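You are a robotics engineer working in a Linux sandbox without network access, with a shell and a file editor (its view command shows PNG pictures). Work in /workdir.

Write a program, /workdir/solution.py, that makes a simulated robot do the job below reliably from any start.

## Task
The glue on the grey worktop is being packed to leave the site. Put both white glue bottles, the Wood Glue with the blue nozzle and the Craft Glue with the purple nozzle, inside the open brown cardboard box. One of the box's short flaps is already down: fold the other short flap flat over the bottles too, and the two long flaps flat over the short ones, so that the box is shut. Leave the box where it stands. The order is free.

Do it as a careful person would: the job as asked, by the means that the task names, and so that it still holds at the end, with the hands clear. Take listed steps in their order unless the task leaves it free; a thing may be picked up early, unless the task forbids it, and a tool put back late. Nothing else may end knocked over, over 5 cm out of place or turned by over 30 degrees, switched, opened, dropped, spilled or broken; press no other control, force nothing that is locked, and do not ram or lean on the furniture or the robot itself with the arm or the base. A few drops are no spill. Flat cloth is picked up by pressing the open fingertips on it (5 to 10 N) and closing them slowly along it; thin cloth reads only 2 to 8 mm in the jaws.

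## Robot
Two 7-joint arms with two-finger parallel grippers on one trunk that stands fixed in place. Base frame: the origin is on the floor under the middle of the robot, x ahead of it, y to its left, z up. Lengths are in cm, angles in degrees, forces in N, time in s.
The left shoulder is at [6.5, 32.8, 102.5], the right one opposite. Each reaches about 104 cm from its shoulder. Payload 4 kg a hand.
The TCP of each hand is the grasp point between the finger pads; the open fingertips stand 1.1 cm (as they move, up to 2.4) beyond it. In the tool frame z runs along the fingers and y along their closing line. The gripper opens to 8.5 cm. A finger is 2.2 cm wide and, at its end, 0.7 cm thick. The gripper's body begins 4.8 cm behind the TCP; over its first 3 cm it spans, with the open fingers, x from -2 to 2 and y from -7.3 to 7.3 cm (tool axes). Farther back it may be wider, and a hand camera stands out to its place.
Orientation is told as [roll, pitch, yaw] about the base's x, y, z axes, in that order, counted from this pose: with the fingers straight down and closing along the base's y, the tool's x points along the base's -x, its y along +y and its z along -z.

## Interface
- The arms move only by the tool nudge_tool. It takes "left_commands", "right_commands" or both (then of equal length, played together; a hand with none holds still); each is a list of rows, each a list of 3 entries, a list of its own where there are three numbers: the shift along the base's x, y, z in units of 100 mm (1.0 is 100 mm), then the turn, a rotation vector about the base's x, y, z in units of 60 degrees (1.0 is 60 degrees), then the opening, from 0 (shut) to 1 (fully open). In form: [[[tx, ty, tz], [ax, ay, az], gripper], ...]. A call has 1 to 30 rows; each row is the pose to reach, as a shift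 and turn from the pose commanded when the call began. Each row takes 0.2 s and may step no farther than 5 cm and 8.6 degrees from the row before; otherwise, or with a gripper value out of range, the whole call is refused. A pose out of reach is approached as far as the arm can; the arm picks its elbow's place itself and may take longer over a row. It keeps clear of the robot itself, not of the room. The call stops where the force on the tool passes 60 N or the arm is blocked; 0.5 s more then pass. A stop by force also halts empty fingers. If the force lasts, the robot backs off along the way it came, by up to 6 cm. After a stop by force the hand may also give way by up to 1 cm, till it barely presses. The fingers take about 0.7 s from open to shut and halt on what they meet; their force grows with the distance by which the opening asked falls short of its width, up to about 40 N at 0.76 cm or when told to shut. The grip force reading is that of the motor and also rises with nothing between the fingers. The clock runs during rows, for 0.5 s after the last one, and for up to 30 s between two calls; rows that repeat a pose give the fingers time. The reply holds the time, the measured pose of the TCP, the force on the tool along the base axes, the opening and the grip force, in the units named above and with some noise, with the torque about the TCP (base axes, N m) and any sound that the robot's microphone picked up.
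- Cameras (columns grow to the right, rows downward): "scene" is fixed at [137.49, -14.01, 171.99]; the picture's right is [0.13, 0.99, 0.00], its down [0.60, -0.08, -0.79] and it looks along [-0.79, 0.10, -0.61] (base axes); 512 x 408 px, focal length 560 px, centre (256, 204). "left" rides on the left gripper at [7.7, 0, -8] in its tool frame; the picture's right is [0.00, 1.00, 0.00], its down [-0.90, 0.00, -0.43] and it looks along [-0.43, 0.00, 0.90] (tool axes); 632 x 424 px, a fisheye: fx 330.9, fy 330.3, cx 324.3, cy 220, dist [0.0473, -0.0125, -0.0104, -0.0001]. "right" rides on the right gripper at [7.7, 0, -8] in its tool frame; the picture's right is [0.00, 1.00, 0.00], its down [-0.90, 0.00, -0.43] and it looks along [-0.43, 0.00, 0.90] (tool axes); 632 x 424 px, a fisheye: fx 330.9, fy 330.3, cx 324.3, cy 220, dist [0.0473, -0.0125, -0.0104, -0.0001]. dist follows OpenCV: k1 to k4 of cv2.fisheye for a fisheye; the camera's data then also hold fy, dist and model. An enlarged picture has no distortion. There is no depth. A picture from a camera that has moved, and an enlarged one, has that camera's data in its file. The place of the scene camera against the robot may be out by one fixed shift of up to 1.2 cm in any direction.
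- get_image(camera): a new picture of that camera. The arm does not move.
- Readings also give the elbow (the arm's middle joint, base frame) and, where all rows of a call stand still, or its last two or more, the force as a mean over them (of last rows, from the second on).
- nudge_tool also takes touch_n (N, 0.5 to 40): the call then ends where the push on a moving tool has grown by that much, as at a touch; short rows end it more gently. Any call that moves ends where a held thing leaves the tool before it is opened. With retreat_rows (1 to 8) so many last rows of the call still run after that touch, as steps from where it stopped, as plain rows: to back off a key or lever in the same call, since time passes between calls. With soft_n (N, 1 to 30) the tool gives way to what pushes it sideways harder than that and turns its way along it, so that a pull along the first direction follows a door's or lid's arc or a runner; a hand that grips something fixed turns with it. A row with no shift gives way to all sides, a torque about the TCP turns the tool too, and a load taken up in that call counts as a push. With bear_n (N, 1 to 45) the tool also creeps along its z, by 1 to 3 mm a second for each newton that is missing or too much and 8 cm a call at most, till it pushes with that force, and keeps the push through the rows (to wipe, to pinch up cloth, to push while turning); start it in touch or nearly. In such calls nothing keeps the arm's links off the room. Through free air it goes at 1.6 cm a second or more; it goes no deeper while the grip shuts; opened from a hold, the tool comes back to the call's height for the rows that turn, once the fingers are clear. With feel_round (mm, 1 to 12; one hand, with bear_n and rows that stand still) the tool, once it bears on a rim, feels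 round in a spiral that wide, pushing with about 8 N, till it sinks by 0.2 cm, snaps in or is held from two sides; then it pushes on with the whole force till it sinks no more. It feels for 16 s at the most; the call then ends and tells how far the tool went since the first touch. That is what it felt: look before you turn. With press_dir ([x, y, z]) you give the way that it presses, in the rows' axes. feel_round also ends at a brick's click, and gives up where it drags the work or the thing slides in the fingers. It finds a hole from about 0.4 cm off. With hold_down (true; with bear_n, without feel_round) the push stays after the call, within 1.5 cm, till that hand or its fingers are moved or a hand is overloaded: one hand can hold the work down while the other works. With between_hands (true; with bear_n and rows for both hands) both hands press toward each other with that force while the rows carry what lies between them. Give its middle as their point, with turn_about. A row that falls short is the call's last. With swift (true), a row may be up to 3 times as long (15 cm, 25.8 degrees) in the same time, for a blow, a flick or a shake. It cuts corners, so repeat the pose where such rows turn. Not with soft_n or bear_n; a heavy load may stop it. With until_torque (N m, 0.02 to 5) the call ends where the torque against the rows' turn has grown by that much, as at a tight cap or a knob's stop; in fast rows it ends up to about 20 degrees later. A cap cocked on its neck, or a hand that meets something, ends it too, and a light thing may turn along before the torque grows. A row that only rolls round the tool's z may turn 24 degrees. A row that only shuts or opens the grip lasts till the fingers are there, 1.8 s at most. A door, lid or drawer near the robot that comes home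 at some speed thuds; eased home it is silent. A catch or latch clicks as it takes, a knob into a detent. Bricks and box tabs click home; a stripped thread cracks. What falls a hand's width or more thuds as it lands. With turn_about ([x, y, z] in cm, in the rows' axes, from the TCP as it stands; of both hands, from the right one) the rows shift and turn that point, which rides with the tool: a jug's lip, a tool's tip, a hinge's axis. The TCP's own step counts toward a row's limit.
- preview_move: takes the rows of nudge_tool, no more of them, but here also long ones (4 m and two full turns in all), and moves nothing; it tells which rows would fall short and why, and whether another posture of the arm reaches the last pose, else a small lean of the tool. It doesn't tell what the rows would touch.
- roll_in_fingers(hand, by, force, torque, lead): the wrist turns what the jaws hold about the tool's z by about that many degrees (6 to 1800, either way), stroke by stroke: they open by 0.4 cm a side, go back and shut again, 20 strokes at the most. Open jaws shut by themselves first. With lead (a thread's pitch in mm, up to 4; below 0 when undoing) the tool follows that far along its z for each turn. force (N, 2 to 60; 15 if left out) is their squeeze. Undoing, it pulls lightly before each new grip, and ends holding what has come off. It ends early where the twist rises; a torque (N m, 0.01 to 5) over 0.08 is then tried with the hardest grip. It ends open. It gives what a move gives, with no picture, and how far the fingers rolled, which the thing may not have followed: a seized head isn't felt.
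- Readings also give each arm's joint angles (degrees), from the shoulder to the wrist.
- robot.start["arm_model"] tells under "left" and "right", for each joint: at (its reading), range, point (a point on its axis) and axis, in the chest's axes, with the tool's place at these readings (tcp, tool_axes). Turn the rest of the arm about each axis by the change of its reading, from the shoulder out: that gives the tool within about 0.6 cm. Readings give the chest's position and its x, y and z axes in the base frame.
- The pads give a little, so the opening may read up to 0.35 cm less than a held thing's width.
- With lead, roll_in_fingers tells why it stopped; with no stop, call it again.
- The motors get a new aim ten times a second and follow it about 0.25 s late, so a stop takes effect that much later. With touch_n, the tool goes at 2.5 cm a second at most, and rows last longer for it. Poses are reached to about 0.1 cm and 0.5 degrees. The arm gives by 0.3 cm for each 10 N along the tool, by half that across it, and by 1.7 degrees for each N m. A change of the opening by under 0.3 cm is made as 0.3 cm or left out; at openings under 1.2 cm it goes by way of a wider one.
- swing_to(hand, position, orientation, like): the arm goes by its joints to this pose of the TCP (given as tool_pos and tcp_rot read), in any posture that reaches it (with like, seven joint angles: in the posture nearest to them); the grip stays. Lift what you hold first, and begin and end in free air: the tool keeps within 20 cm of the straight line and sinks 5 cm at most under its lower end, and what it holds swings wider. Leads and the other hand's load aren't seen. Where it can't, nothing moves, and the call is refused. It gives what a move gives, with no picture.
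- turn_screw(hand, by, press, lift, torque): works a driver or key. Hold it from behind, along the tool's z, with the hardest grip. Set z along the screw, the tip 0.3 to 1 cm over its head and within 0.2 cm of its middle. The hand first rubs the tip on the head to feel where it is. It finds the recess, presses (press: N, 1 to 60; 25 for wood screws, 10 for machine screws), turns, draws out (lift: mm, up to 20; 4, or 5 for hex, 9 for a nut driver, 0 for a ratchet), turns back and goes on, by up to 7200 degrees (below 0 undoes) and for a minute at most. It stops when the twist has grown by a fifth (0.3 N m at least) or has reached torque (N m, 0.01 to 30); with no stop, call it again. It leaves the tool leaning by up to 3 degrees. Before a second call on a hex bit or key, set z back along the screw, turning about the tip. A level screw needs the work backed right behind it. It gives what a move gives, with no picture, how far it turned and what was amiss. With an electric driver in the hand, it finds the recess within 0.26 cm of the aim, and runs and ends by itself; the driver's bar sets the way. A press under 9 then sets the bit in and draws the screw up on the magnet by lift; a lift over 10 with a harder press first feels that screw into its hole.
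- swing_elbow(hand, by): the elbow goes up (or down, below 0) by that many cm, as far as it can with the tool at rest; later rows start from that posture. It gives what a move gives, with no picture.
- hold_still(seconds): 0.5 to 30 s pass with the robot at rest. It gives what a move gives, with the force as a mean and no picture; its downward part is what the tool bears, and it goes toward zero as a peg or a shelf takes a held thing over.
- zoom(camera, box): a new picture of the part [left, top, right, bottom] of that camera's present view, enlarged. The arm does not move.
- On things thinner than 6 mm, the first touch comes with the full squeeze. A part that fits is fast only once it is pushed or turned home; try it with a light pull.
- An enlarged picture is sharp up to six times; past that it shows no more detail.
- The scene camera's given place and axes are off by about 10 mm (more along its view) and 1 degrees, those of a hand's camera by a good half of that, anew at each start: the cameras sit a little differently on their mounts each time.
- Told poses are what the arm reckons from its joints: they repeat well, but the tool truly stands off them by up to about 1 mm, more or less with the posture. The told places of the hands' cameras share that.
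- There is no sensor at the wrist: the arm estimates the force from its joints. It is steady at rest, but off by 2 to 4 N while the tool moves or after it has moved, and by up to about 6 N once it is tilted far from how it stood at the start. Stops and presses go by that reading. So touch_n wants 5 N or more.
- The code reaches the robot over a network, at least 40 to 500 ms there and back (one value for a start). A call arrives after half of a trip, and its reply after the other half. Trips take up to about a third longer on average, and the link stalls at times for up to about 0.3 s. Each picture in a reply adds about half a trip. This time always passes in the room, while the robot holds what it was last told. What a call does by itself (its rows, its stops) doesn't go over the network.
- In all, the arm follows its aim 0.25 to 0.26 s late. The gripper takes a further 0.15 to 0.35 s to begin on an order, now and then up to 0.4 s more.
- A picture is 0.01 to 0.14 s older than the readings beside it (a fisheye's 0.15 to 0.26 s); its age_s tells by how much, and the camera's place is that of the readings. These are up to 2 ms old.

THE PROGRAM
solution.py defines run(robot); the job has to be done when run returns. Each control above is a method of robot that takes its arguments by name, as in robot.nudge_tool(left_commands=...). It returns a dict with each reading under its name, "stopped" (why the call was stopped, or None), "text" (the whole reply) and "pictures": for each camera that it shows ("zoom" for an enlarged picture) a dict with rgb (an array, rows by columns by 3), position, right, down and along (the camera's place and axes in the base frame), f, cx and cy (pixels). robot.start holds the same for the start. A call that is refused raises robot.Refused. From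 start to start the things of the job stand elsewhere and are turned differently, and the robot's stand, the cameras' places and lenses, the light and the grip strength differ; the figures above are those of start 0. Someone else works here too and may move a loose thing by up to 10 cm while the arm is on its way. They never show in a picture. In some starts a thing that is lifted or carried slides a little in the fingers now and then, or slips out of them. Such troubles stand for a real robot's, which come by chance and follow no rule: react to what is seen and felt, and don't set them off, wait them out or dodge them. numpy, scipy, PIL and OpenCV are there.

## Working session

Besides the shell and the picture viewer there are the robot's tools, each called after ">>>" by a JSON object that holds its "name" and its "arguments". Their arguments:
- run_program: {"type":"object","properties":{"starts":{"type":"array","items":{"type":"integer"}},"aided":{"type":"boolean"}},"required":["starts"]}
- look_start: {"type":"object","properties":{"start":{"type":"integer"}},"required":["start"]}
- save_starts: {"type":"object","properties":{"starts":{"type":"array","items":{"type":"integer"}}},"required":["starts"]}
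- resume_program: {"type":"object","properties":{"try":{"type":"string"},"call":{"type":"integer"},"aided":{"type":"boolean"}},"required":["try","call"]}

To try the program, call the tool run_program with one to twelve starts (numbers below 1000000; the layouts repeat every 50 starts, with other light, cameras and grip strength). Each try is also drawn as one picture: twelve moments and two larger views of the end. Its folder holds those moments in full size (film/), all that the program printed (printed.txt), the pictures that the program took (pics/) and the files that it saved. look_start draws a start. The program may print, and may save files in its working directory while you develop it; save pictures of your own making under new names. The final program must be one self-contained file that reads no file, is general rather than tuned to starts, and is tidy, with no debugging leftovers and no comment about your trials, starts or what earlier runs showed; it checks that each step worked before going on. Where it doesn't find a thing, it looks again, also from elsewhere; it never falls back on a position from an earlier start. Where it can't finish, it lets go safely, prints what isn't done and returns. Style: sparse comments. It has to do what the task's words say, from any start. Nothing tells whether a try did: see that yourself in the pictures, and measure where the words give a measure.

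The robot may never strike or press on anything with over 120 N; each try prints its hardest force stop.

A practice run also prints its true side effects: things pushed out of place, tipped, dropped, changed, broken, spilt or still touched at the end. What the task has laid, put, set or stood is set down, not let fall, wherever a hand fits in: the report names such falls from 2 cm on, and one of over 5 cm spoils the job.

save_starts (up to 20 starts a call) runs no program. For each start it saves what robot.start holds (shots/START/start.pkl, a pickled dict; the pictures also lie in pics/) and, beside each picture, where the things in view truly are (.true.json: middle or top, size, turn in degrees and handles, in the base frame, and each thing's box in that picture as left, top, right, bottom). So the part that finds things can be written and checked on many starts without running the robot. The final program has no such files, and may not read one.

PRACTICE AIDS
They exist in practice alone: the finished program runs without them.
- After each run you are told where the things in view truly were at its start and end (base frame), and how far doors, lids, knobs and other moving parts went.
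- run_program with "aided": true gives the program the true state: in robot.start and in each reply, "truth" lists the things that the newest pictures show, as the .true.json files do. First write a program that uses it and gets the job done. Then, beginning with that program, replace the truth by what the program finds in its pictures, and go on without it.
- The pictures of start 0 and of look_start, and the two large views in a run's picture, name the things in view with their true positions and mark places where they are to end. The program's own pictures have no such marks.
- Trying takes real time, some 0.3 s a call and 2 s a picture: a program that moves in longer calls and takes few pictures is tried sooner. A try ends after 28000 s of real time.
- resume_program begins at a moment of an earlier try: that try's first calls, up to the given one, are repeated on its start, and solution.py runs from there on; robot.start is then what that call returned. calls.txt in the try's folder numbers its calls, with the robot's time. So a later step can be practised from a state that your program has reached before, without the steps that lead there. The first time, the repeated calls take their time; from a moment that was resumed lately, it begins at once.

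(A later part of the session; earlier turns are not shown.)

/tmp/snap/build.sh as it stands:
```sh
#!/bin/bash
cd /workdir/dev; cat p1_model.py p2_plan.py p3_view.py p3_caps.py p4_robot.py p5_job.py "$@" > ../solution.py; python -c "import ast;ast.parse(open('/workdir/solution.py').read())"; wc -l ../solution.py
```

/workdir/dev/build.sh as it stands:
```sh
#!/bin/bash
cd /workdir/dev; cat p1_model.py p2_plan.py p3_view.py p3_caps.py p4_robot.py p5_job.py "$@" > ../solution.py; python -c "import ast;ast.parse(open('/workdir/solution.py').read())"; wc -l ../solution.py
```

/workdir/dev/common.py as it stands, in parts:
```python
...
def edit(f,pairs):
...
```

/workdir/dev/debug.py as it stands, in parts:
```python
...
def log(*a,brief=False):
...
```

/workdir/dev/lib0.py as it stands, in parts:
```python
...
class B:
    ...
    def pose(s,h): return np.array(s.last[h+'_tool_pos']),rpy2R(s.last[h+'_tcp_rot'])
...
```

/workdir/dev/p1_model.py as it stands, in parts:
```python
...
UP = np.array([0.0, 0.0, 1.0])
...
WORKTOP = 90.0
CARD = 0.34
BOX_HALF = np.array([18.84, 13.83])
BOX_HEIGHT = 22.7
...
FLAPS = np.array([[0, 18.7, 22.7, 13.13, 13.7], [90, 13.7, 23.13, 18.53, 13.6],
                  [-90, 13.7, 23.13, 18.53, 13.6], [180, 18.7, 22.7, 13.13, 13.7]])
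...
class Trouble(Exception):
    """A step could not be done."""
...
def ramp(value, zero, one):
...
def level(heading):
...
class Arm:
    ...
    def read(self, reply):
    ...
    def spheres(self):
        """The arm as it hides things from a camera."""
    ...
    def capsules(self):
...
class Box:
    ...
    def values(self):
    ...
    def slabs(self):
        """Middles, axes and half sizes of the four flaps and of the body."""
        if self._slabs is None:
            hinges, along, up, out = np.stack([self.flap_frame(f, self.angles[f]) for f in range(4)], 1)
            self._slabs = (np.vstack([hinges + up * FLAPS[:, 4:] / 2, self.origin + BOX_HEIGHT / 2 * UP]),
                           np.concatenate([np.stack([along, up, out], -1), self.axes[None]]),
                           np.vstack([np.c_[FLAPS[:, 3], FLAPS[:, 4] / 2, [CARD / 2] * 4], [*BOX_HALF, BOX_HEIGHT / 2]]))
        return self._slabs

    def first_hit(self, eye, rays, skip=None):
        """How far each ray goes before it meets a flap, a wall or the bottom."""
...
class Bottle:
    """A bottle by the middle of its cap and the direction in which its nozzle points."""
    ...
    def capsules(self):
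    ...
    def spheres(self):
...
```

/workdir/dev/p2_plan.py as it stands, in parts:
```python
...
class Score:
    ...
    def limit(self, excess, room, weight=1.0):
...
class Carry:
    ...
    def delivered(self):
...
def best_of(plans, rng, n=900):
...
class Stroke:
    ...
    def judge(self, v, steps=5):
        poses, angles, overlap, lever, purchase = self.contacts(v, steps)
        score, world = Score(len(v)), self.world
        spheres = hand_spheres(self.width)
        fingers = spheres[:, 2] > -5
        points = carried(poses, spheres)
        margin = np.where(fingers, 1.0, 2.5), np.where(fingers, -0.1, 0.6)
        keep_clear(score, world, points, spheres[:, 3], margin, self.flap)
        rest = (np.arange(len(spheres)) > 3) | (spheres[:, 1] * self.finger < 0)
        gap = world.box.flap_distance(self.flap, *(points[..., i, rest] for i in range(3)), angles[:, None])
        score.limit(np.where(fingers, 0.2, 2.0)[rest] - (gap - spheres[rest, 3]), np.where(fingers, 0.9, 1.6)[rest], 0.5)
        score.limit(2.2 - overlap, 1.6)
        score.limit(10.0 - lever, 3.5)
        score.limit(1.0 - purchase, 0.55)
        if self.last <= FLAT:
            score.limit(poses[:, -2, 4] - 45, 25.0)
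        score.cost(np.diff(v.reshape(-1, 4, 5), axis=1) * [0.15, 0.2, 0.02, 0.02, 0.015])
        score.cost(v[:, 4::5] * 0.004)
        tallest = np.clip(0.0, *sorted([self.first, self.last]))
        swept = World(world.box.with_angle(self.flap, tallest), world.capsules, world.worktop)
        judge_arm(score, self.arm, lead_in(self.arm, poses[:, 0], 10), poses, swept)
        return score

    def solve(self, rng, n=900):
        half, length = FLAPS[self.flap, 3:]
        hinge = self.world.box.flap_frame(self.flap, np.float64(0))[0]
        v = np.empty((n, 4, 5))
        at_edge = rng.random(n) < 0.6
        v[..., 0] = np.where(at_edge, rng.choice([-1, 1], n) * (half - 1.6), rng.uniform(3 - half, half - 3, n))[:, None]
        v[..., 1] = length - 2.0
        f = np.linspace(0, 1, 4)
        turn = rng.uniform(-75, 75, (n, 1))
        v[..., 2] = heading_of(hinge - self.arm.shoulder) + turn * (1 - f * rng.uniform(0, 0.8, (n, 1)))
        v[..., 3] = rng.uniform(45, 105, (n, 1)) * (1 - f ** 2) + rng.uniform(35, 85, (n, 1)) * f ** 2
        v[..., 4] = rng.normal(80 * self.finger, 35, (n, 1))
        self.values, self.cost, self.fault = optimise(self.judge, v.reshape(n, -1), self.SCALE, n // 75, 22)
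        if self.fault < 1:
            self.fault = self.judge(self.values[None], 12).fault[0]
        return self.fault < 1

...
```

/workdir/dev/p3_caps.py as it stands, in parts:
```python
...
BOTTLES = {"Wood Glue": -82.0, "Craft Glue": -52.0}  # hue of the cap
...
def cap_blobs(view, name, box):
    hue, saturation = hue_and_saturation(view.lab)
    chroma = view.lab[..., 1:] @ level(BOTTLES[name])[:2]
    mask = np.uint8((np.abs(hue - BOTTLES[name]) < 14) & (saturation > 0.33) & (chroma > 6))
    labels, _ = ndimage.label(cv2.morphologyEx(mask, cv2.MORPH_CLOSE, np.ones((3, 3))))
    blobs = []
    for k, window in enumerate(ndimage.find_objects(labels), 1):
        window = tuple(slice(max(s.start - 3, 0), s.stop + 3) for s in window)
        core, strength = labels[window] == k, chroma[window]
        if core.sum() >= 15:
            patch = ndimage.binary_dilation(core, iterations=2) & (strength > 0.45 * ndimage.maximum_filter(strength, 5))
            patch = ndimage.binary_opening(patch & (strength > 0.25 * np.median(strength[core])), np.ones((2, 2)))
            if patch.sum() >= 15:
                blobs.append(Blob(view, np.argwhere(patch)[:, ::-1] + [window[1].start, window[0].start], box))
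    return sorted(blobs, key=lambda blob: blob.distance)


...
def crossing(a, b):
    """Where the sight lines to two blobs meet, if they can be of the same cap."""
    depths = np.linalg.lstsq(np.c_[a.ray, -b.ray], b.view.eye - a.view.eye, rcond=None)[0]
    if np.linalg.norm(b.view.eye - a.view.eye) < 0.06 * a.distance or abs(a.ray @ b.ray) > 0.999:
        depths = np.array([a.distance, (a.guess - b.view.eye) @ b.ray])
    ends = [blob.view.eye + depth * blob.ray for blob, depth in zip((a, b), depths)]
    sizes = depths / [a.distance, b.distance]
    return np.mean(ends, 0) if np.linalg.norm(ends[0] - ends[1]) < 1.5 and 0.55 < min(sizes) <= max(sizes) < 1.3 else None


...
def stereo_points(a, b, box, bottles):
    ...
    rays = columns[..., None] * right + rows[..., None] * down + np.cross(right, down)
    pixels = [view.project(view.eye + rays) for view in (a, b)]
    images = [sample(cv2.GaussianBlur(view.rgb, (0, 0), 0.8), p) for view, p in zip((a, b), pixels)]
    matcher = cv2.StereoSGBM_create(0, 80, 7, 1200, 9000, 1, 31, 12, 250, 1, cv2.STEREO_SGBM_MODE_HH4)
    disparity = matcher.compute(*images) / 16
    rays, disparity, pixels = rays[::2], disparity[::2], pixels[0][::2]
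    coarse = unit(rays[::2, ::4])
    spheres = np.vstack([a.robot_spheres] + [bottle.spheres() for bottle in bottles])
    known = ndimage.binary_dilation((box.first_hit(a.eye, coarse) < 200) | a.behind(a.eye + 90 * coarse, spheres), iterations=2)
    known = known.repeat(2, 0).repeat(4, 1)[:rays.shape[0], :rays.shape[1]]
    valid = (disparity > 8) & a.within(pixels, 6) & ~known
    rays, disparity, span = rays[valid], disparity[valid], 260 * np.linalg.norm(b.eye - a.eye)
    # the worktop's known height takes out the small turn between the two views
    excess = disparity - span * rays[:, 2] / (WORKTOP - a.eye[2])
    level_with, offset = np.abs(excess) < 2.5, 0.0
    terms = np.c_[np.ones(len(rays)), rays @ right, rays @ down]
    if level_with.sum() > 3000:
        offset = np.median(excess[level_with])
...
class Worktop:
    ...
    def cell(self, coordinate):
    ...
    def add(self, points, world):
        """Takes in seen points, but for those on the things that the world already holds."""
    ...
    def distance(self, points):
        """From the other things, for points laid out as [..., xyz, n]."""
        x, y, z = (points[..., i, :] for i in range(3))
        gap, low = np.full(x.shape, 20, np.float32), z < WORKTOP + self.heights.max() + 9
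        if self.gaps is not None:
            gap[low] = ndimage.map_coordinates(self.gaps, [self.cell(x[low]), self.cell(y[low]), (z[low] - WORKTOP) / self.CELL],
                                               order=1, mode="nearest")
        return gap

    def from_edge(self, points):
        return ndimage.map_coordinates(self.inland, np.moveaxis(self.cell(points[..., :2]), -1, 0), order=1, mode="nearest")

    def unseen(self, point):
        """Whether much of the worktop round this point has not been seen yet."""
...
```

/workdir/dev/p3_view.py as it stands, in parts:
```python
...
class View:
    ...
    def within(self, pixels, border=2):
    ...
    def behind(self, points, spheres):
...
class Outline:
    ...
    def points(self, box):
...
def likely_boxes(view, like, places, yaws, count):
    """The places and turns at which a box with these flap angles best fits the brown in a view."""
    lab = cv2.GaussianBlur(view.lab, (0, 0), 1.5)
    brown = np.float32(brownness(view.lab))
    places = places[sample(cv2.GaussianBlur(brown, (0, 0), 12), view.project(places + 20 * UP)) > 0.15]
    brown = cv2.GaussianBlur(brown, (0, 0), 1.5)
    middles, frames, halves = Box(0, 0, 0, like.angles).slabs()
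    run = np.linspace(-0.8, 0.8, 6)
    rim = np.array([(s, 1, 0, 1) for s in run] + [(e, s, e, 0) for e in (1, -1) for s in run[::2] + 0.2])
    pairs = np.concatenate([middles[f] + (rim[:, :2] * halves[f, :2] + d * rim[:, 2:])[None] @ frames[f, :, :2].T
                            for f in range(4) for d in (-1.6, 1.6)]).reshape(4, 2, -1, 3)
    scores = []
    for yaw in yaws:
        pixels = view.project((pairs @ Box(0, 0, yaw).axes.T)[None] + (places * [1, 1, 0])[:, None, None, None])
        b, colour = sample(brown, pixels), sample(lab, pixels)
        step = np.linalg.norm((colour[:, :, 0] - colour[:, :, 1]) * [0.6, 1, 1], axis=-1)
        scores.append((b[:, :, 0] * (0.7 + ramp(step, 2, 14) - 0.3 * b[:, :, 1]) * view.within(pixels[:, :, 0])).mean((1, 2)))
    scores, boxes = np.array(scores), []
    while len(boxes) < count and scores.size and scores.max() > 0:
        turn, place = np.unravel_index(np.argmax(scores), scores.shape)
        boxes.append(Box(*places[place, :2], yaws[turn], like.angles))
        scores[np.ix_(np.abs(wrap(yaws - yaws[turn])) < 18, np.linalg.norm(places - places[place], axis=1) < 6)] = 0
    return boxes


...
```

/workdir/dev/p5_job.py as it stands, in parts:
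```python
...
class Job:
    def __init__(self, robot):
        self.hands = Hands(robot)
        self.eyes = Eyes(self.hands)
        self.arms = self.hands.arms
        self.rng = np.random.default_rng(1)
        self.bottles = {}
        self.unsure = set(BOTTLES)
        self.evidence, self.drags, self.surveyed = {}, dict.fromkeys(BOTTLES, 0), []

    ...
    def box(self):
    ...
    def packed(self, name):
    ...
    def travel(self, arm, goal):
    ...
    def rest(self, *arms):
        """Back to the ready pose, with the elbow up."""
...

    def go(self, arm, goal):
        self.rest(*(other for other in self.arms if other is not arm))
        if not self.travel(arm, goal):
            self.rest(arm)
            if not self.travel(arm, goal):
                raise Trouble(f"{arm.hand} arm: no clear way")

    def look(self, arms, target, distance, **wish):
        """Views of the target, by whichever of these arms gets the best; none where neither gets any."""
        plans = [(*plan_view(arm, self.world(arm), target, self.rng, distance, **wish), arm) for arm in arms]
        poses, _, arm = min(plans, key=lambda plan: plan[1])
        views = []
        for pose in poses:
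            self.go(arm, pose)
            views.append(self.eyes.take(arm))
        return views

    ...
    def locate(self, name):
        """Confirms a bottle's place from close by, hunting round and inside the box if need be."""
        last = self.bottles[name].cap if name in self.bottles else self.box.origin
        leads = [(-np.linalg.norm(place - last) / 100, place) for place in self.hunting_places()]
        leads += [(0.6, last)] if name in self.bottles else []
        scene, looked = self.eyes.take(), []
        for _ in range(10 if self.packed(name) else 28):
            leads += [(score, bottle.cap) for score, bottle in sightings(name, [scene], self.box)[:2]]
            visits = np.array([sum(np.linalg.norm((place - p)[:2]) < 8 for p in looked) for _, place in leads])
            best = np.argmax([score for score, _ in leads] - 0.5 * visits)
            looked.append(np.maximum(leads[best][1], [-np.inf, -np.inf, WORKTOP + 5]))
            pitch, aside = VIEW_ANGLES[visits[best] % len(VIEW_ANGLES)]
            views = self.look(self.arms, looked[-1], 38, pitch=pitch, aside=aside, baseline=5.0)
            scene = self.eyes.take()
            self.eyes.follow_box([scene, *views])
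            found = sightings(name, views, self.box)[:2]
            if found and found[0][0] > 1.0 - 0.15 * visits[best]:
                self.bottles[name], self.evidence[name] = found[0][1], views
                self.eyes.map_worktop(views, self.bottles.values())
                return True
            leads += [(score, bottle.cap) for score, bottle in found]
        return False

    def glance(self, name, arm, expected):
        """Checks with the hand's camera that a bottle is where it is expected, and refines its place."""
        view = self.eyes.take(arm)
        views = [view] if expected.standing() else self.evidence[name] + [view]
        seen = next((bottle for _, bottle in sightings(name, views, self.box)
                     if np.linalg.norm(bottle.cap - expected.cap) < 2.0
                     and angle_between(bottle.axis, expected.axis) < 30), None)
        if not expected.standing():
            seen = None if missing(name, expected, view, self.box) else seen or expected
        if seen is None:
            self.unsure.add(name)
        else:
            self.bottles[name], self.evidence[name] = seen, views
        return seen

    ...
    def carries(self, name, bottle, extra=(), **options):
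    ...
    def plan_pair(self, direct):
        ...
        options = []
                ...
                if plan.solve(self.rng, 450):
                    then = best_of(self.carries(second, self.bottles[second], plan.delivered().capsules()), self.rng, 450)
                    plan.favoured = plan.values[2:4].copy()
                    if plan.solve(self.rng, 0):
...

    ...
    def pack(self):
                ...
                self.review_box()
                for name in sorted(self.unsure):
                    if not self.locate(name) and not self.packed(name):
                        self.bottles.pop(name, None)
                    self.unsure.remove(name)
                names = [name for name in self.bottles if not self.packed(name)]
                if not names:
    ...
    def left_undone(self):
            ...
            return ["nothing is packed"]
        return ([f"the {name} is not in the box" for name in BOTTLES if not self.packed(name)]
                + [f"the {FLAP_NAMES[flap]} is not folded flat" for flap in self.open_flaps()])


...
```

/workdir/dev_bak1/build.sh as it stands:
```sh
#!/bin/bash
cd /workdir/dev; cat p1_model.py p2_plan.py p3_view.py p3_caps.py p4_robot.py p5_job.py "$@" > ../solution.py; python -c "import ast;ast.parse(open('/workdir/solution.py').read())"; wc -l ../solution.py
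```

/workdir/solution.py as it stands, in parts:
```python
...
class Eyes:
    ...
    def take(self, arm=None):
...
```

```bash
cd /workdir/dev; cp -r /workdir/dev /workdir/dev_bak2; python - <<'E'
from common import *
edit('p1_model.py',[
('''            self._slabs = (np.vstack([hinges + up * FLAPS[:, 4:] / 2, self.origin + BOX_HEIGHT / 2 * UP]),
                           np.concatenate([np.stack([along, up, out], -1), self.axes[None]]),
                           np.vstack([np.c_[FLAPS[:, 3], FLAPS[:, 4] / 2, [CARD / 2] * 4], [*BOX_HALF, BOX_HEIGHT / 2]]))
''','''            halves = np.c_[FLAPS[:, 3], FLAPS[:, 4] / 2, [CARD / 2] * 4]
            self._slabs = (np.vstack([hinges + up * FLAPS[:, 4:] / 2, self.origin + BOX_HEIGHT / 2 * UP]),
                           np.concatenate([np.stack([along, up, out], -1), self.axes[None]]),
                           np.vstack([halves, [*BOX_HALF, BOX_HEIGHT / 2]]))
''')])
edit('p2_plan.py',[
('''        score.limit(np.where(fingers, 0.2, 2.0)[rest] - (gap - spheres[rest, 3]), np.where(fingers, 0.9, 1.6)[rest], 0.5)
''','''        wanted, room = np.where(fingers[rest], 0.2, 2.0), np.where(fingers[rest], 0.9, 1.6)
        score.limit(wanted - (gap - spheres[rest, 3]), room, 0.5)
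'''),
('''        at_edge = rng.random(n) < 0.6
        v[..., 0] = np.where(at_edge, rng.choice([-1, 1], n) * (half - 1.6), rng.uniform(3 - half, half - 3, n))[:, None]
''','''        at_edge, on_face = rng.choice([-1, 1], (n, 1)) * (half - 1.6), rng.uniform(3 - half, half - 3, (n, 1))
        v[..., 0] = np.where(rng.random((n, 1)) < 0.6, at_edge, on_face)
''')])
edit('p3_view.py',[
('''        scores.append((b[:, :, 0] * (0.7 + ramp(step, 2, 14) - 0.3 * b[:, :, 1]) * view.within(pixels[:, :, 0])).mean((1, 2)))
''','''        edges = b[:, :, 0] * (0.7 + ramp(step, 2, 14) - 0.3 * b[:, :, 1])
        scores.append((edges * view.within(pixels[:, :, 0])).mean((1, 2)))
''')])
edit('p3_caps.py',[
('''            patch = ndimage.binary_dilation(core, iterations=2) & (strength > 0.45 * ndimage.maximum_filter(strength, 5))
            patch = ndimage.binary_opening(patch & (strength > 0.25 * np.median(strength[core])), np.ones((2, 2)))
''','''            least = np.maximum(0.45 * ndimage.maximum_filter(strength, 5), 0.25 * np.median(strength[core]))
            patch = ndimage.binary_dilation(core, iterations=2) & (strength > least)
            patch = ndimage.binary_opening(patch, np.ones((2, 2)))
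'''),
('''    return np.mean(ends, 0) if np.linalg.norm(ends[0] - ends[1]) < 1.5 and 0.55 < min(sizes) <= max(sizes) < 1.3 else None
''','''    meet = np.linalg.norm(ends[0] - ends[1]) < 1.5 and 0.55 < min(sizes) <= max(sizes) < 1.3
    return np.mean(ends, 0) if meet else None
'''),
('''    known = ndimage.binary_dilation((box.first_hit(a.eye, coarse) < 200) | a.behind(a.eye + 90 * coarse, spheres), iterations=2)
    known = known.repeat(2, 0)''','''    known = (box.first_hit(a.eye, coarse) < 200) | a.behind(a.eye + 90 * coarse, spheres)
    known = ndimage.binary_dilation(known, iterations=2).repeat(2, 0)'''),
('''            gap[low] = ndimage.map_coordinates(self.gaps, [self.cell(x[low]), self.cell(y[low]), (z[low] - WORKTOP) / self.CELL],
                                               order=1, mode="nearest")
''','''            cells = [self.cell(x[low]), self.cell(y[low]), (z[low] - WORKTOP) / self.CELL]
            gap[low] = ndimage.map_coordinates(self.gaps, cells, order=1, mode="nearest")
'''),
('''        return ndimage.map_coordinates(self.inland, np.moveaxis(self.cell(points[..., :2]), -1, 0), order=1, mode="nearest")
''','''        cells = np.moveaxis(self.cell(points[..., :2]), -1, 0)
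        return ndimage.map_coordinates(self.inland, cells, order=1, mode="nearest")
''')])
edit('p5_job.py',[
('''                    then = best_of(self.carries(second, self.bottles[second], plan.delivered().capsules()), self.rng, 450)
''','''                    beside_it = self.carries(second, self.bottles[second], plan.delivered().capsules())
                    then = best_of(beside_it, self.rng, 450)
'''),
('''    def go(self, arm, goal):
        self.rest(*(other for other in self.arms if other is not arm))
        if not self.travel(arm, goal):
            self.rest(arm)
            if not self.travel(arm, goal):
                raise Trouble(f"{arm.hand} arm: no clear way")
''','''    def reach(self, arm, goal):
        """Goes there with the other arm at rest, if need be by way of the ready pose."""
        self.rest(*(other for other in self.arms if other is not arm))
        if self.travel(arm, goal):
            return True
        self.rest(arm)
        return self.travel(arm, goal)

    def go(self, arm, goal):
        if not self.reach(arm, goal):
            raise Trouble(f"{arm.hand} arm: no clear way")
'''),
('''            self.go(arm, pose)
            views.append(self.eyes.take(arm))
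''','''            if not self.reach(arm, pose):
                return []
            views.append(self.eyes.take(arm))
'''),
("        self.unsure = set(BOTTLES)\n","        self.unsure, self.unseen = set(BOTTLES), set()\n"),
("for _ in range(10 if self.packed(name) else 28):","for _ in range(28):"),
('''                for name in sorted(self.unsure):
                    if not self.locate(name) and not self.packed(name):
                        self.bottles.pop(name, None)
                    self.unsure.remove(name)
''','''                self.find_bottles()
'''),
('''    def glance(self''','''    def find_bottles(self):
        for name in sorted(self.unsure):
            if not self.locate(name):
                self.unseen.add(name)
                # one that fell into the box and shows nowhere is taken to lie under the folded flap
                if not self.packed(name):
                    self.bottles.pop(name, None)
            self.unsure.remove(name)

    def glance(self'''),
('''        return ([f"the {name} is not in the box" for name in BOTTLES if not self.packed(name)]
''','''        return ([f"the {name} is not in the box" for name in BOTTLES if not self.packed(name)]
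                + [f"the {name} could not be seen" for name in sorted(self.unseen)]
''')])
E
./build.sh; python - <<'E'
import ast,collections,re
src=open('/workdir/solution.py').read(); T=ast.parse(src)
uses=collections.Counter(re.findall(r'\w+',src))
for n in ast.walk(T):
    if isinstance(n,(ast.FunctionDef,ast.ClassDef)) and uses[n.name]<2: print('unused def',n.name)
    if isinstance(n,ast.Attribute) and isinstance(n.ctx,ast.Store) and uses[n.attr]<2: print('unused attr',n.attr)
    if isinstance(n,ast.FunctionDef):
        st={x.id for x in ast.walk(n) if isinstance(x,ast.Name) and isinstance(x.ctx,ast.Store)}|{a.arg for a in n.args.args}; ld={x.id for x in ast.walk(n) if isinstance(x,ast.Name) and isinstance(x.ctx,ast.Load)}
        u=st-ld-{'_','self'}
        if u: print(n.name,u)
for n in T.body:
    if isinstance(n,ast.Assign):
        for x in ast.walk(n.targets[0]):
            if isinstance(x,ast.Name) and uses[x.id]<2: print('unused',x.id)
print([ (i+1,len(l)) for i,l in enumerate(src.split('\n')) if len(l)>120])
E
cat > moved.py <<'E'

# dev only: shifts what is believed, as if the thing had been moved after it was last seen
MR=np.random.default_rng(); MD=set(); _pn=Job.plan_next
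def plan_next(s,names):
    for n in names:
        if n not in MD:
            MD.add(n); b=s.bottles[n]
            for _ in range(50):
                c=b.cap+MR.uniform(3,10)*level(MR.uniform(0,360))
                if s.box.distance(*(np.array([v]) for v in c))[0]>9 and np.linalg.norm(c[:2])<98: s.bottles[n]=Bottle(c); log('MOVED',n[0],c-b.cap,brief=True); break
    return _pn(s,names)
Job.plan_next=plan_next
_pf=Job.plan_fold
def plan_fold(s,flap):
    if 'box' not in MD:
        MD.add('box'); v=s.box.values(); d=MR.uniform(2,7)*level(MR.uniform(0,360))[:2]; s.eyes.box=Box(*(v[:2]+d),v[2]+MR.uniform(-6,6),v[3:]); log('MOVED box',d,brief=True)
    return _pf(s,flap)
Job.plan_fold=plan_fold
E
./build.sh debug.py moved.py; cd /tmp; python -c "import runpy; runpy.run_path('/workdir/solution.py')"; cd /workdir/dev; python mock.py 0 43 & python mock.py 0.3 30; wait
```

```text
2096 ../solution.py
[]
2189 ../solution.py
43 ok 267s/43 Wl:3/0.35 Cr:3/0.51 f1r>58:0/0.00 f0l*>-20:2/0.62 f0 f1 f2
30 ok 373s/61 Wl:2/0.33 SLIP(r68 a77 gap17) Wl:upSTAGE13/0.80 Wl:2/0.33 SLIP(r65 a-144 gap11) Wl:upSTAGE2/0.36 Wl:2/0.17 Cr:3/0.44 f0 f2 f1
```

>>> {"name": "run_program", "arguments": {"starts": [118,119,121,124,126,128], "aided": true}}

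```text
start 118: the program ran to its end; ended at 455 s after 209 calls; force stops 0; side effects: none; picture: runs/019_start118/film.png
truly, at the start (base frame, cm): glue bottle middle [87.5, 50.2, 98.7], turned -141.0 degrees; cardboard box middle [74.5, 15.6, 101.3], turned -100.0 degrees; glue bottle middle [65.0, -56.5, 98.7], turned -74.0 degrees; cardboard box right flap middle [70.6, -6.2, 118.7], turned to 30.1 degrees (shut -90.0, open 60.0); cardboard box back flap middle [92.7, 12.3, 118.0], turned to 45.2 degrees (shut -90.0, open 60.0); cardboard box front flap middle [56.3, 18.9, 118.0], turned to 45.2 degrees (shut -90.0, open 60.0); cardboard box left flap middle [76.6, 27.3, 112.7], turned to -90.0 degrees (shut -90.0, open 60.0)
truly, at the end (base frame, cm): cardboard box middle [74.5, 15.6, 101.3], turned -100.0 degrees; cardboard box right flap middle [72.4, 3.9, 112.7], turned to -90.0 degrees (shut -90.0, open 60.0); cardboard box back flap middle [81.3, 14.4, 113.2], turned to -90.0 degrees (shut -90.0, open 60.0); cardboard box front flap middle [67.7, 16.8, 113.2], turned to -90.0 degrees (shut -90.0, open 60.0)
truly, parts that move: cardboard box right flap turns from -90 (shut) to 60 (open) degrees: 30.1 at the start, -90 to 30.1 on the way, -90 at the end; cardboard box back flap turns from -90 (shut) to 60 (open) degrees: 45.2 at the start, -90 to 45.6 on the way, -90 at the end; cardboard box front flap turns from -90 (shut) to 60 (open) degrees: 45.2 at the start, -90 to 45.5 on the way, -90 at the end; cardboard box left flap turns from -90 (shut) to 60 (open) degrees: -90 at the start, -90 to -90 on the way, -90 at the end; cordless brad nailer safety nose slides from 0 (shut) to 8 (open) mm: -0 at the start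, -0 to -0 on the way, -0 at the end; cordless glue gun trigger slides from 0 (shut) to 16 (open) mm: -0 at the start, -0 to -0 on the way, -0 at the end; cordless glue gun switch slides from 0 (shut) to 12 (open) mm: 0 at the start, 0 to 0 on the way, 0 at the end; cordless glue gun stick slides from 0 (shut) to 55 (open) mm: -0 at the start, -0 to -0 on the way, -0 at the end
Both bottles are in the box and it is shut.
454s/1193s MOVED W [-1.7 -4.2  0. ] | MOVED C [-2.4  5.8  0. ] | Wl:2/0.43 | GONE W [ 85.9  46.  104. ] pic 19 | Wl:2/0.50 | STOP stopped in row 16 (left hand): the held thing left the tool; the commanded pose is now the measured one call 69 | FALL W [-27   0  21] | Wl:2/0.37 | Cr:4/0.48 | GONE C [ 62.7 -50.9 104. ] pic 49 | Cr:4/0.46 | MOVED box [3.4 3.2] | f0r>-90:0.03 | BOX 2 [ 78.2  18.7 262.6  29.9  44.5  45.6 -90. ] > [ 74.7  15.5 259.8  25.   44.8  45.7 -90. ] true [74.5, 15.6] -100.0 [25.0, 45.3, 45.3, -90.0] | settled [ 74.7  15.5 259.8  25.   44.8  45.7 -90. ] false alarms 0 | f0r>-90:0.01 | f2l>-90:0.02 | f1r>-90:0.68

start 119: the program ran to its end; ended at 501 s after 230 calls; force stops 0; side effects: none; picture: runs/019_start119/film.png
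truly, at the start (base frame, cm): glue bottle middle [66.3, 43.8, 98.7], turned 89.0 degrees; cardboard box middle [76.3, 17.9, 101.3], turned 88.0 degrees; glue bottle middle [71.7, -20.7, 98.7], turned 167.0 degrees; cardboard box right flap middle [77.2, 40.0, 118.7], turned to 30.1 degrees (shut -90.0, open 60.0); cardboard box back flap middle [57.8, 18.7, 118.0], turned to 45.2 degrees (shut -90.0, open 60.0); cardboard box front flap middle [94.8, 17.1, 118.0], turned to 45.2 degrees (shut -90.0, open 60.0)
truly, at the end (base frame, cm): cardboard box middle [76.3, 18.0, 101.3], turned 88.0 degrees; cardboard box right flap middle [76.8, 29.8, 112.7], turned to -90.0 degrees (shut -90.0, open 60.0); cardboard box back flap middle [69.4, 18.2, 113.2], turned to -90.0 degrees (shut -90.0, open 60.0); cardboard box front flap middle [83.2, 17.7, 113.2], turned to -90.0 degrees (shut -90.0, open 60.0)
truly, parts that move: cardboard box right flap turns from -90 (shut) to 60 (open) degrees: 30.1 at the start, -90 to 30.1 on the way, -90 at the end; cardboard box back flap turns from -90 (shut) to 60 (open) degrees: 45.2 at the start, -90 to 45.4 on the way, -90 at the end; cardboard box front flap turns from -90 (shut) to 60 (open) degrees: 45.2 at the start, -90 to 45.6 on the way, -90 at the end; cardboard box left flap turns from -90 (shut) to 60 (open) degrees: -90 at the start, -90 to -90 on the way, -90 at the end; cordless brad nailer safety nose slides from 0 (shut) to 8 (open) mm: -0 at the start, -0 to -0 on the way, -0 at the end; cordless glue gun trigger slides from 0 (shut) to 16 (open) mm: -0 at the start, -0 to -0 on the way, -0 at the end; sealant gun rod slides from 0 (shut) to 135 (open) mm: 0 at the start, 0 to 0 on the way, 0 at the end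; cordless glue gun switch slides from 0 (shut) to 12 (open) mm: 0 at the start, 0 to 0 on the way, 0 at the end
Both bottles are in the box and it is shut.
500s/1311s MOVED W [5.6 5.1 0. ] | MOVED C [-3.5 -1.4  0. ] | Wl:4/0.66 | GONE W [ 72.   49.2 104. ] pic 19 | Wl-STAGE:1/0.30 | Wl:4/0.65 | Cl:2/0.43 | GONE C [ 68.3 -22.1 104. ] pic 52 | Cl:3/0.71 | MOVED box [4.8 3.1] | f0l>-90:0.10 | BOX 2 [ 81.3  21.2  88.1  29.7  45.4  45.2 -90. ] > [ 76.4  18.   87.4  30.   44.3  45.8 -90. ] true [76.3, 17.9] 88.0 [30.1, 45.3, 45.3, -90.0] | settled [ 76.4  18.   87.4  30.   44.3  45.8 -90. ] false alarms 0 | f0l>-90:0.15 | f1l>-90:0.02 | f2r>-90:0.70 | TROUBLE swing_to was refused: it found no way there; nothing moved call 228

start 121: the program ran to its end; ended at 530 s after 257 calls; force stops 0; side effects: none; picture: runs/019_start121/film.png
truly, at the start (base frame, cm): glue bottle middle [65.3, 49.8, 98.7], turned -62.0 degrees; cardboard box middle [69.9, -2.6, 101.3], turned 76.0 degrees; glue bottle middle [68.0, -43.1, 98.7], turned -151.0 degrees; cardboard box right flap middle [75.2, 18.9, 118.7], turned to 30.1 degrees (shut -90.0, open 60.0); cardboard box back flap middle [51.9, 1.8, 118.0], turned to 45.2 degrees (shut -90.0, open 60.0); cardboard box front flap middle [87.9, -7.0, 118.0], turned to 45.2 degrees (shut -90.0, open 60.0); cardboard box left flap middle [67.1, -14.1, 112.7], turned to -90.0 degrees (shut -90.0, open 60.0)
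truly, at the end (base frame, cm): glue bottle middle [76.5, -3.6, 99.3], turned -128.0 degrees; cardboard box middle [69.9, -2.6, 101.3], turned 76.0 degrees; cardboard box right flap middle [72.7, 8.9, 112.7], turned to -90.0 degrees (shut -90.0, open 60.0); cardboard box back flap middle [63.2, -1.0, 113.2], turned to -90.0 degrees (shut -90.0, open 60.0); cardboard box front flap middle [76.6, -4.2, 113.2], turned to -90.0 degrees (shut -90.0, open 60.0); cardboard box left flap middle [67.1, -14.1, 112.7], turned to -90.0 degrees (shut -90.0, open 60.0)
truly, parts that move: cardboard box right flap turns from -90 (shut) to 60 (open) degrees: 30.1 at the start, -90 to 30.1 on the way, -90 at the end; cardboard box back flap turns from -90 (shut) to 60 (open) degrees: 45.2 at the start, -90 to 45.4 on the way, -90 at the end; cardboard box front flap turns from -90 (shut) to 60 (open) degrees: 45.2 at the start, -90 to 45.6 on the way, -90 at the end; cardboard box left flap turns from -90 (shut) to 60 (open) degrees: -90 at the start, -90 to -90 on the way, -90 at the end; cordless glue gun trigger slides from 0 (shut) to 16 (open) mm: -0 at the start, -0 to -0 on the way, -0 at the end; cordless brad nailer safety nose slides from 0 (shut) to 8 (open) mm: -0 at the start, -0 to -0 on the way, -0 at the end; sealant gun rod slides from 0 (shut) to 135 (open) mm: 0 at the start, 0 to 0 on the way, 0 at the end; cordless glue gun switch slides from 0 (shut) to 12 (open) mm: 0 at the start, 0 to 0 on the way, 0 at the end
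Both bottles are in the box and it is shut.
530s/1386s MOVED W [ 4.6 -0.9  0. ] | MOVED C [ 7.4 -5.2  0. ] | Wl:3/0.53 | GONE W [ 69.8  48.9 104.1] pic 19 | Wl:3/0.53 | Cr:2/0.18 | GONE C [ 75.3 -48.2 104. ] pic 38 | Cr:2/0.18 | STOP stopped in row 8 (right hand): the held thing left the tool; the commanded pose is now the measured one call 107 | FALL C [-35  -7  11] | located Craft Glue True [ 64.8 -24.1  92.6][-27  96   0] | Cr-up-STAGE:2/0.62 | Cr:2/0.15 | STOP stopped in row 13 (right hand): the held thing left the tool; the commanded pose is now the measured one call 154 | FALL C [-26  -2  19] | Cr:2/0.19 | MOVED box [-5.3 -2.6] | f0l>-90:0.05 | BOX 2 [ 64.6  -5.2  70.3  29.6  45.4  44.2 -90. ] > [ 69.8  -2.6  76.1  26.   44.8  44.6 -90. ] true [69.9, -2.6] 76.0 [26.2, 45.3, 45.3, -90.0] | settled [ 69.8  -2.6  76.1  26.   44.8  44.6 -90. ] false alarms 0 | f0l>-90:0.04 | f1r>-90:0.02 | f2r>-90:0.65

start 124: the program ran to its end; ended at 458 s after 181 calls; force stops 0; side effects: none; picture: runs/019_start124/film.png
truly, at the start (base frame, cm): glue bottle middle [64.1, 38.1, 98.7], turned 61.0 degrees; cardboard box middle [66.7, 3.9, 101.3], turned -103.0 degrees; glue bottle middle [78.5, -45.3, 98.7], turned -134.0 degrees; cardboard box right flap middle [61.6, -17.6, 118.7], turned to 30.1 degrees (shut -90.0, open 60.0); cardboard box back flap middle [84.7, -0.4, 118.0], turned to 45.2 degrees (shut -90.0, open 60.0); cardboard box front flap middle [48.7, 8.2, 118.0], turned to 45.2 degrees (shut -90.0, open 60.0); cardboard box left flap middle [69.4, 15.4, 112.7], turned to -90.0 degrees (shut -90.0, open 60.0)
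truly, at the end (base frame, cm): cardboard box middle [66.7, 3.9, 101.3], turned -103.0 degrees; cardboard box right flap middle [64.0, -7.6, 112.7], turned to -90.0 degrees (shut -90.0, open 60.0); cardboard box back flap middle [73.4, 2.3, 113.2], turned to -90.0 degrees (shut -90.0, open 60.0); cardboard box front flap middle [60.0, 5.5, 113.2], turned to -90.0 degrees (shut -90.0, open 60.0); cardboard box left flap middle [69.4, 15.4, 112.7], turned to -90.0 degrees (shut -90.0, open 60.0)
truly, parts that move: cardboard box right flap turns from -90 (shut) to 60 (open) degrees: 30.1 at the start, -90 to 30.1 on the way, -90 at the end; cardboard box back flap turns from -90 (shut) to 60 (open) degrees: 45.2 at the start, -90 to 45.6 on the way, -90 at the end; cardboard box front flap turns from -90 (shut) to 60 (open) degrees: 45.2 at the start, -90 to 45.4 on the way, -90 at the end; cardboard box left flap turns from -90 (shut) to 60 (open) degrees: -90 at the start, -90 to -90 on the way, -90 at the end; sealant gun trigger slides from 0 (shut) to 28 (open) mm: -0 at the start, -0 to -0 on the way, -0 at the end; sealant gun rod slides from 0 (shut) to 135 (open) mm: 0 at the start, 0 to 0 on the way, 0 at the end; cordless glue gun trigger slides from 0 (shut) to 16 (open) mm: -0 at the start, -0 to -0 on the way, -0 at the end; moisture meter switch slides from 0 (shut) to 12 (open) mm: 0 at the start, 0 to 0 on the way, 0 at the end
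Both bottles are in the box and it is shut.
457s/1148s MOVED W [-8.2 -0.5  0. ] | MOVED C [-8.  -3.5  0. ] | Wl:2/0.27 | GONE W [ 56.   37.7 104. ] pic 19 | Wl:2/0.20 | Cr:3/0.32 | GONE C [ 70.5 -49.  104.1] pic 38 | Cr:3/0.33 | MOVED box [-4.9  2.2] | f0r>-90:0.01 | BOX 2 [ 61.8   6.  256.3  30.   45.1  45.2 -90. ] > [ 66.8   3.8 256.6  30.3  45.   45.4 -90. ] true [66.7, 3.9] -103.0 [30.1, 45.3, 45.3, -90.0] | settled [ 66.8   3.8 256.6  30.3  45.   45.4 -90. ] false alarms 0 | f0r>-90:0.01 | f2l>-90:0.03 | f1r>-90:0.62

start 126: the program ran to its end; ended at 384 s after 189 calls; force stops 0; side effects: none; picture: runs/019_start126/film.png
truly, at the start (base frame, cm): glue bottle middle [79.5, 53.7, 98.7], turned 68.0 degrees; cardboard box middle [78.0, 0.0, 101.3], turned 180.0 degrees; glue bottle middle [75.4, -38.1, 98.7], turned 18.0 degrees; cardboard box right flap middle [55.9, 0.0, 118.7], turned to 30.1 degrees (shut -90.0, open 60.0); cardboard box back flap middle [78.0, -18.5, 118.0], turned to 45.2 degrees (shut -90.0, open 60.0); cardboard box front flap middle [78.0, 18.5, 118.0], turned to 45.2 degrees (shut -90.0, open 60.0)
truly, at the end (base frame, cm): cardboard box middle [78.0, 0.0, 101.3], turned -180.0 degrees; cardboard box right flap middle [66.2, 0.0, 112.7], turned to -90.0 degrees (shut -90.0, open 60.0); cardboard box back flap middle [78.0, -6.9, 113.2], turned to -90.0 degrees (shut -90.0, open 60.0); cardboard box front flap middle [78.0, 6.9, 113.2], turned to -90.0 degrees (shut -90.0, open 60.0)
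truly, parts that move: cardboard box right flap turns from -90 (shut) to 60 (open) degrees: 30.1 at the start, -90 to 30.1 on the way, -90 at the end; cardboard box back flap turns from -90 (shut) to 60 (open) degrees: 45.2 at the start, -90 to 45.4 on the way, -90 at the end; cardboard box front flap turns from -90 (shut) to 60 (open) degrees: 45.2 at the start, -90 to 45.6 on the way, -90 at the end; cardboard box left flap turns from -90 (shut) to 60 (open) degrees: -90 at the start, -90 to -90 on the way, -90 at the end; cordless brad nailer safety nose slides from 0 (shut) to 8 (open) mm: -0 at the start, -0 to -0 on the way, -0 at the end; cordless glue gun trigger slides from 0 (shut) to 16 (open) mm: -0 at the start, -0 to -0 on the way, -0 at the end; cordless glue gun switch slides from 0 (shut) to 12 (open) mm: 0 at the start, 0 to 0 on the way, 0 at the end; cordless glue gun stick slides from 0 (shut) to 55 (open) mm: -0 at the start, -0 to -0 on the way, -0 at the end
Both bottles are in the box and it is shut.
383s/1037s MOVED W [-8.4  0.1  0. ] | MOVED C [-2.5  4.3  0. ] | Wl:3/0.64 | GONE W [ 71.   53.8 104. ] pic 19 | Wl:3/0.62 | Cr:3/0.35 | GONE C [ 72.6 -33.9 104. ] pic 38 | Cr:3/0.33 | MOVED box [-3.6 -1. ] | f0l>-90:0.02 | BOX 2 [ 74.3  -1.1 180.4  29.9  44.8  45.8 -90. ] > [ 78.   -0.1 179.9  29.6  45.1  45.7 -90. ] true [78.0, 0.0] 180.0 [30.1, 45.3, 45.3] | settled [ 78.   -0.1 179.9  29.6  45.1  45.7 -90. ] false alarms 0 | f0r>-90:0.01 | f1r>-90:0.09 | f2l>-90:0.09

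start 128: the program ran to its end; ended at 403 s after 184 calls; force stops 0; side effects: none; picture: runs/019_start128/film.png
truly, at the start (base frame, cm): glue bottle middle [78.3, 27.4, 98.7], turned 143.0 degrees; cardboard box middle [72.8, -6.2, 101.3], turned -177.0 degrees; glue bottle middle [73.0, -53.1, 98.7], turned -131.0 degrees; cardboard box right flap middle [50.7, -7.3, 118.7], turned to 30.1 degrees (shut -90.0, open 60.0); cardboard box back flap middle [73.7, -24.7, 118.0], turned to 45.2 degrees (shut -90.0, open 60.0); cardboard box front flap middle [71.9, 12.3, 118.0], turned to 45.2 degrees (shut -90.0, open 60.0)
truly, at the end (base frame, cm): glue bottle middle [73.0, -12.8, 99.3], turned 95.0 degrees; cardboard box middle [72.8, -6.2, 101.3], turned -177.0 degrees; cardboard box right flap middle [61.0, -6.8, 112.7], turned to -90.0 degrees (shut -90.0, open 60.0); cardboard box back flap middle [73.1, -13.1, 113.2], turned to -90.0 degrees (shut -90.0, open 60.0); cardboard box front flap middle [72.5, 0.7, 113.2], turned to -90.0 degrees (shut -90.0, open 60.0)
truly, parts that move: cardboard box right flap turns from -90 (shut) to 60 (open) degrees: 30.1 at the start, -90 to 30.1 on the way, -90 at the end; cardboard box back flap turns from -90 (shut) to 60 (open) degrees: 45.2 at the start, -90 to 45.6 on the way, -90 at the end; cardboard box front flap turns from -90 (shut) to 60 (open) degrees: 45.2 at the start, -90 to 45.4 on the way, -90 at the end; cardboard box left flap turns from -90 (shut) to 60 (open) degrees: -90 at the start, -90 to -90 on the way, -90 at the end; cordless brad nailer safety nose slides from 0 (shut) to 8 (open) mm: -0 at the start, -0 to -0 on the way, -0 at the end; cordless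 glue gun trigger slides from 0 (shut) to 16 (open) mm: -0 at the start, -0 to -0 on the way, -0 at the end; cordless glue gun switch slides from 0 (shut) to 12 (open) mm: 0 at the start, 0 to 0 on the way, 0 at the end; sealant gun trigger slides from 0 (shut) to 28 (open) mm: -0 at the start, -0 to -0 on the way, -0 at the end
Both bottles are in the box and it is shut.
402s/1050s MOVED W [-0.9  9.3  0. ] | MOVED C [-7.7  2.7  0. ] | Wl:3/0.44 | GONE W [ 77.6  36.8 104. ] pic 19 | Wl:3/0.41 | Cr:3/0.35 | GONE C [ 65.4 -50.5 104. ] pic 38 | Cr:3/0.46 | MOVED box [-0.9 -4.7] | f0r>-90:0.00 | BOX 2 [ 72.2 -11.  177.   30.1  45.   44.7 -90. ] > [ 73.   -6.2 182.8  30.3  45.2  46.  -90. ] true [72.8, -6.2] -177.0 [30.1, 45.3, 45.3, -90.0] | settled [ 73.   -6.2 182.8  30.3  45.2  46.  -90. ] false alarms 0 | f0l>-90:0.01 | f2l>-90:0.05 | f1r>-90:0.08
```

```bash
cd /workdir/dev; ./build.sh; cd /tmp; python -c "import runpy; runpy.run_path('/workdir/solution.py')"; grep -n -i -E "debug|pickle|open\(|truth|trial|dev only" /workdir/solution.py; grep -n "#" /workdir/solution.py | grep -v -- "-----" | cut -c1-170; tail -5 /workdir/runs/019_start119/log.txt | cut -c1-200
```

```text
2096 ../solution.py
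421:        trials = best[:, None] + steps * scale
422:        costs = judge(trials.reshape(-1, size)).total().reshape(n, -1)
425:        best = np.where(better[:, None], trials[rows, pick], best)
20:STRETCH = 71.1  # farthest that a wrist gets from its shoulder
27:# direction from the box's middle, hinge distance, hinge height, half width, length
662:            # over the worktop, away from its edge, in case it slips
697:        # near a straight wrist the arm's way is hard to foresee
864:        # the finger comes in from beside the edge that it is to cross
1032:        # the rim and the seams show as edges however the flaps stand, so what lines up with them proves nothing
1179:BOTTLES = {"Wood Glue": -82.0, "Craft Glue": -52.0}  # hue of the cap
1180:# the rims that outline cap and nozzle: height, radius, and how far back the neck lets them show
1197:        # the cap may go on where it fades into shadow or passes behind something
1210:        rims[2] -= np.clip(0.01 * self.distance - 0.15, 0, 0.5) * axes[:, None]  # blur eats the thin tip
1337:    # the worktop's known height takes out the small turn between the two views
1459:            # a stop well above that height may be no more than a waver of the force reading
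1553:VIEW_ANGLES = ((32, 0), (45, 40), (45, -40), (15, 0))  # from straight down, and to the side
1732:                # one that fell into the box and shows nowhere is taken to lie under the folded flap
[454] f2r>-90:0.70
[454]  call 215 [-17.1   9.5  38.3  99.1 -79.3]
[462]  grip 0.00 call 216
[482]  lowered to 0.15 w 0.00
[500] TROUBLE swing_to was refused: it found no way there; nothing moved call 228
```

View /workdir/runs/019_start121/film.png

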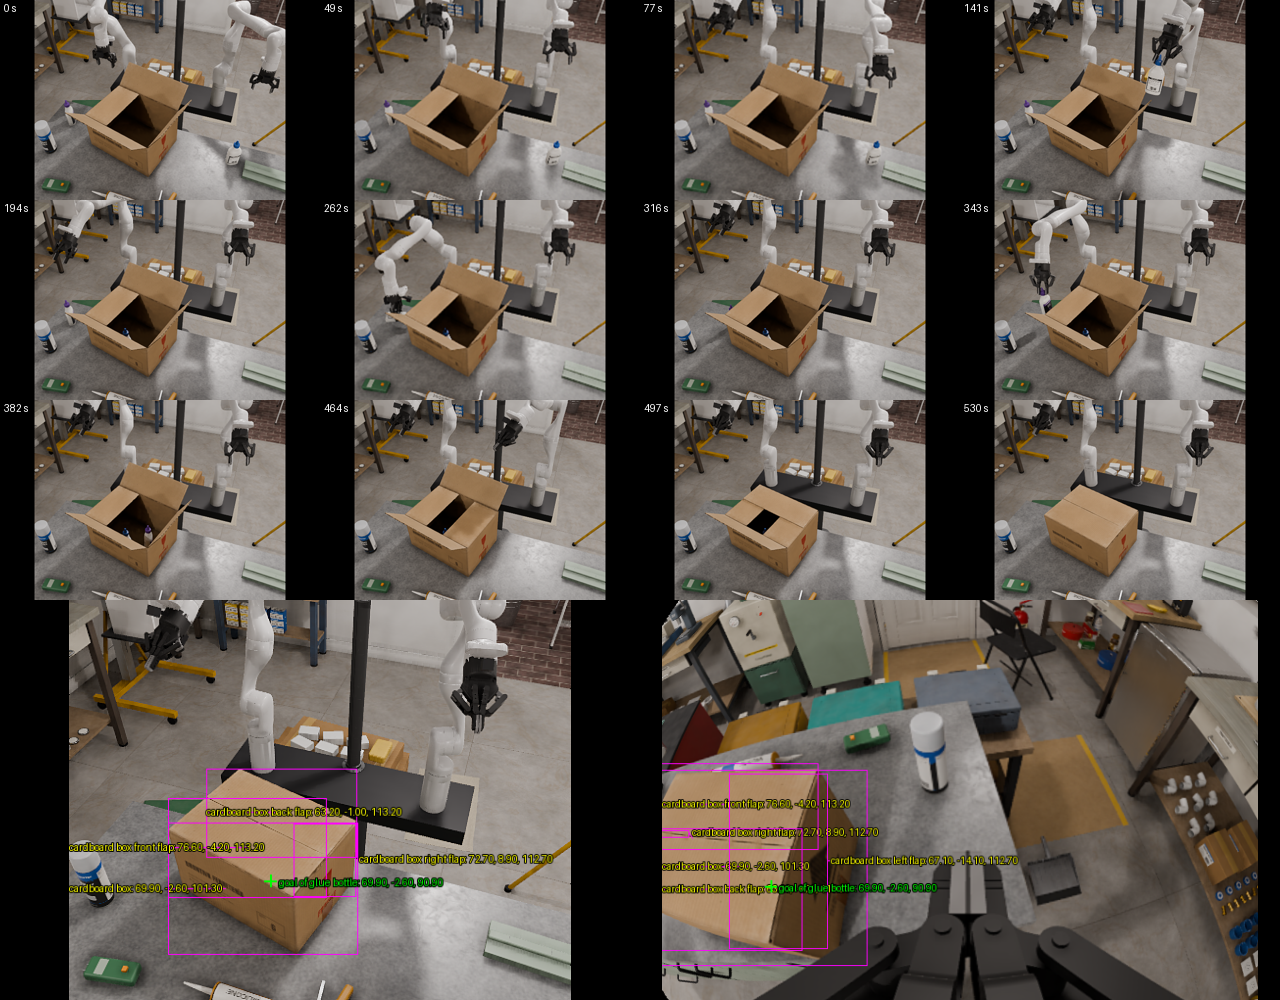

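```bash
cd /workdir/dev && ./build.sh && cd /workdir && wc -l solution.py && md5sum solution.py && grep -n -i "truth\|open(\|debug\|imwrite" solution.py | head
```

```text
2096 ../solution.py
2096 solution.py
e03df110f1cfaf0786b8043fb995b64a  solution.py
```

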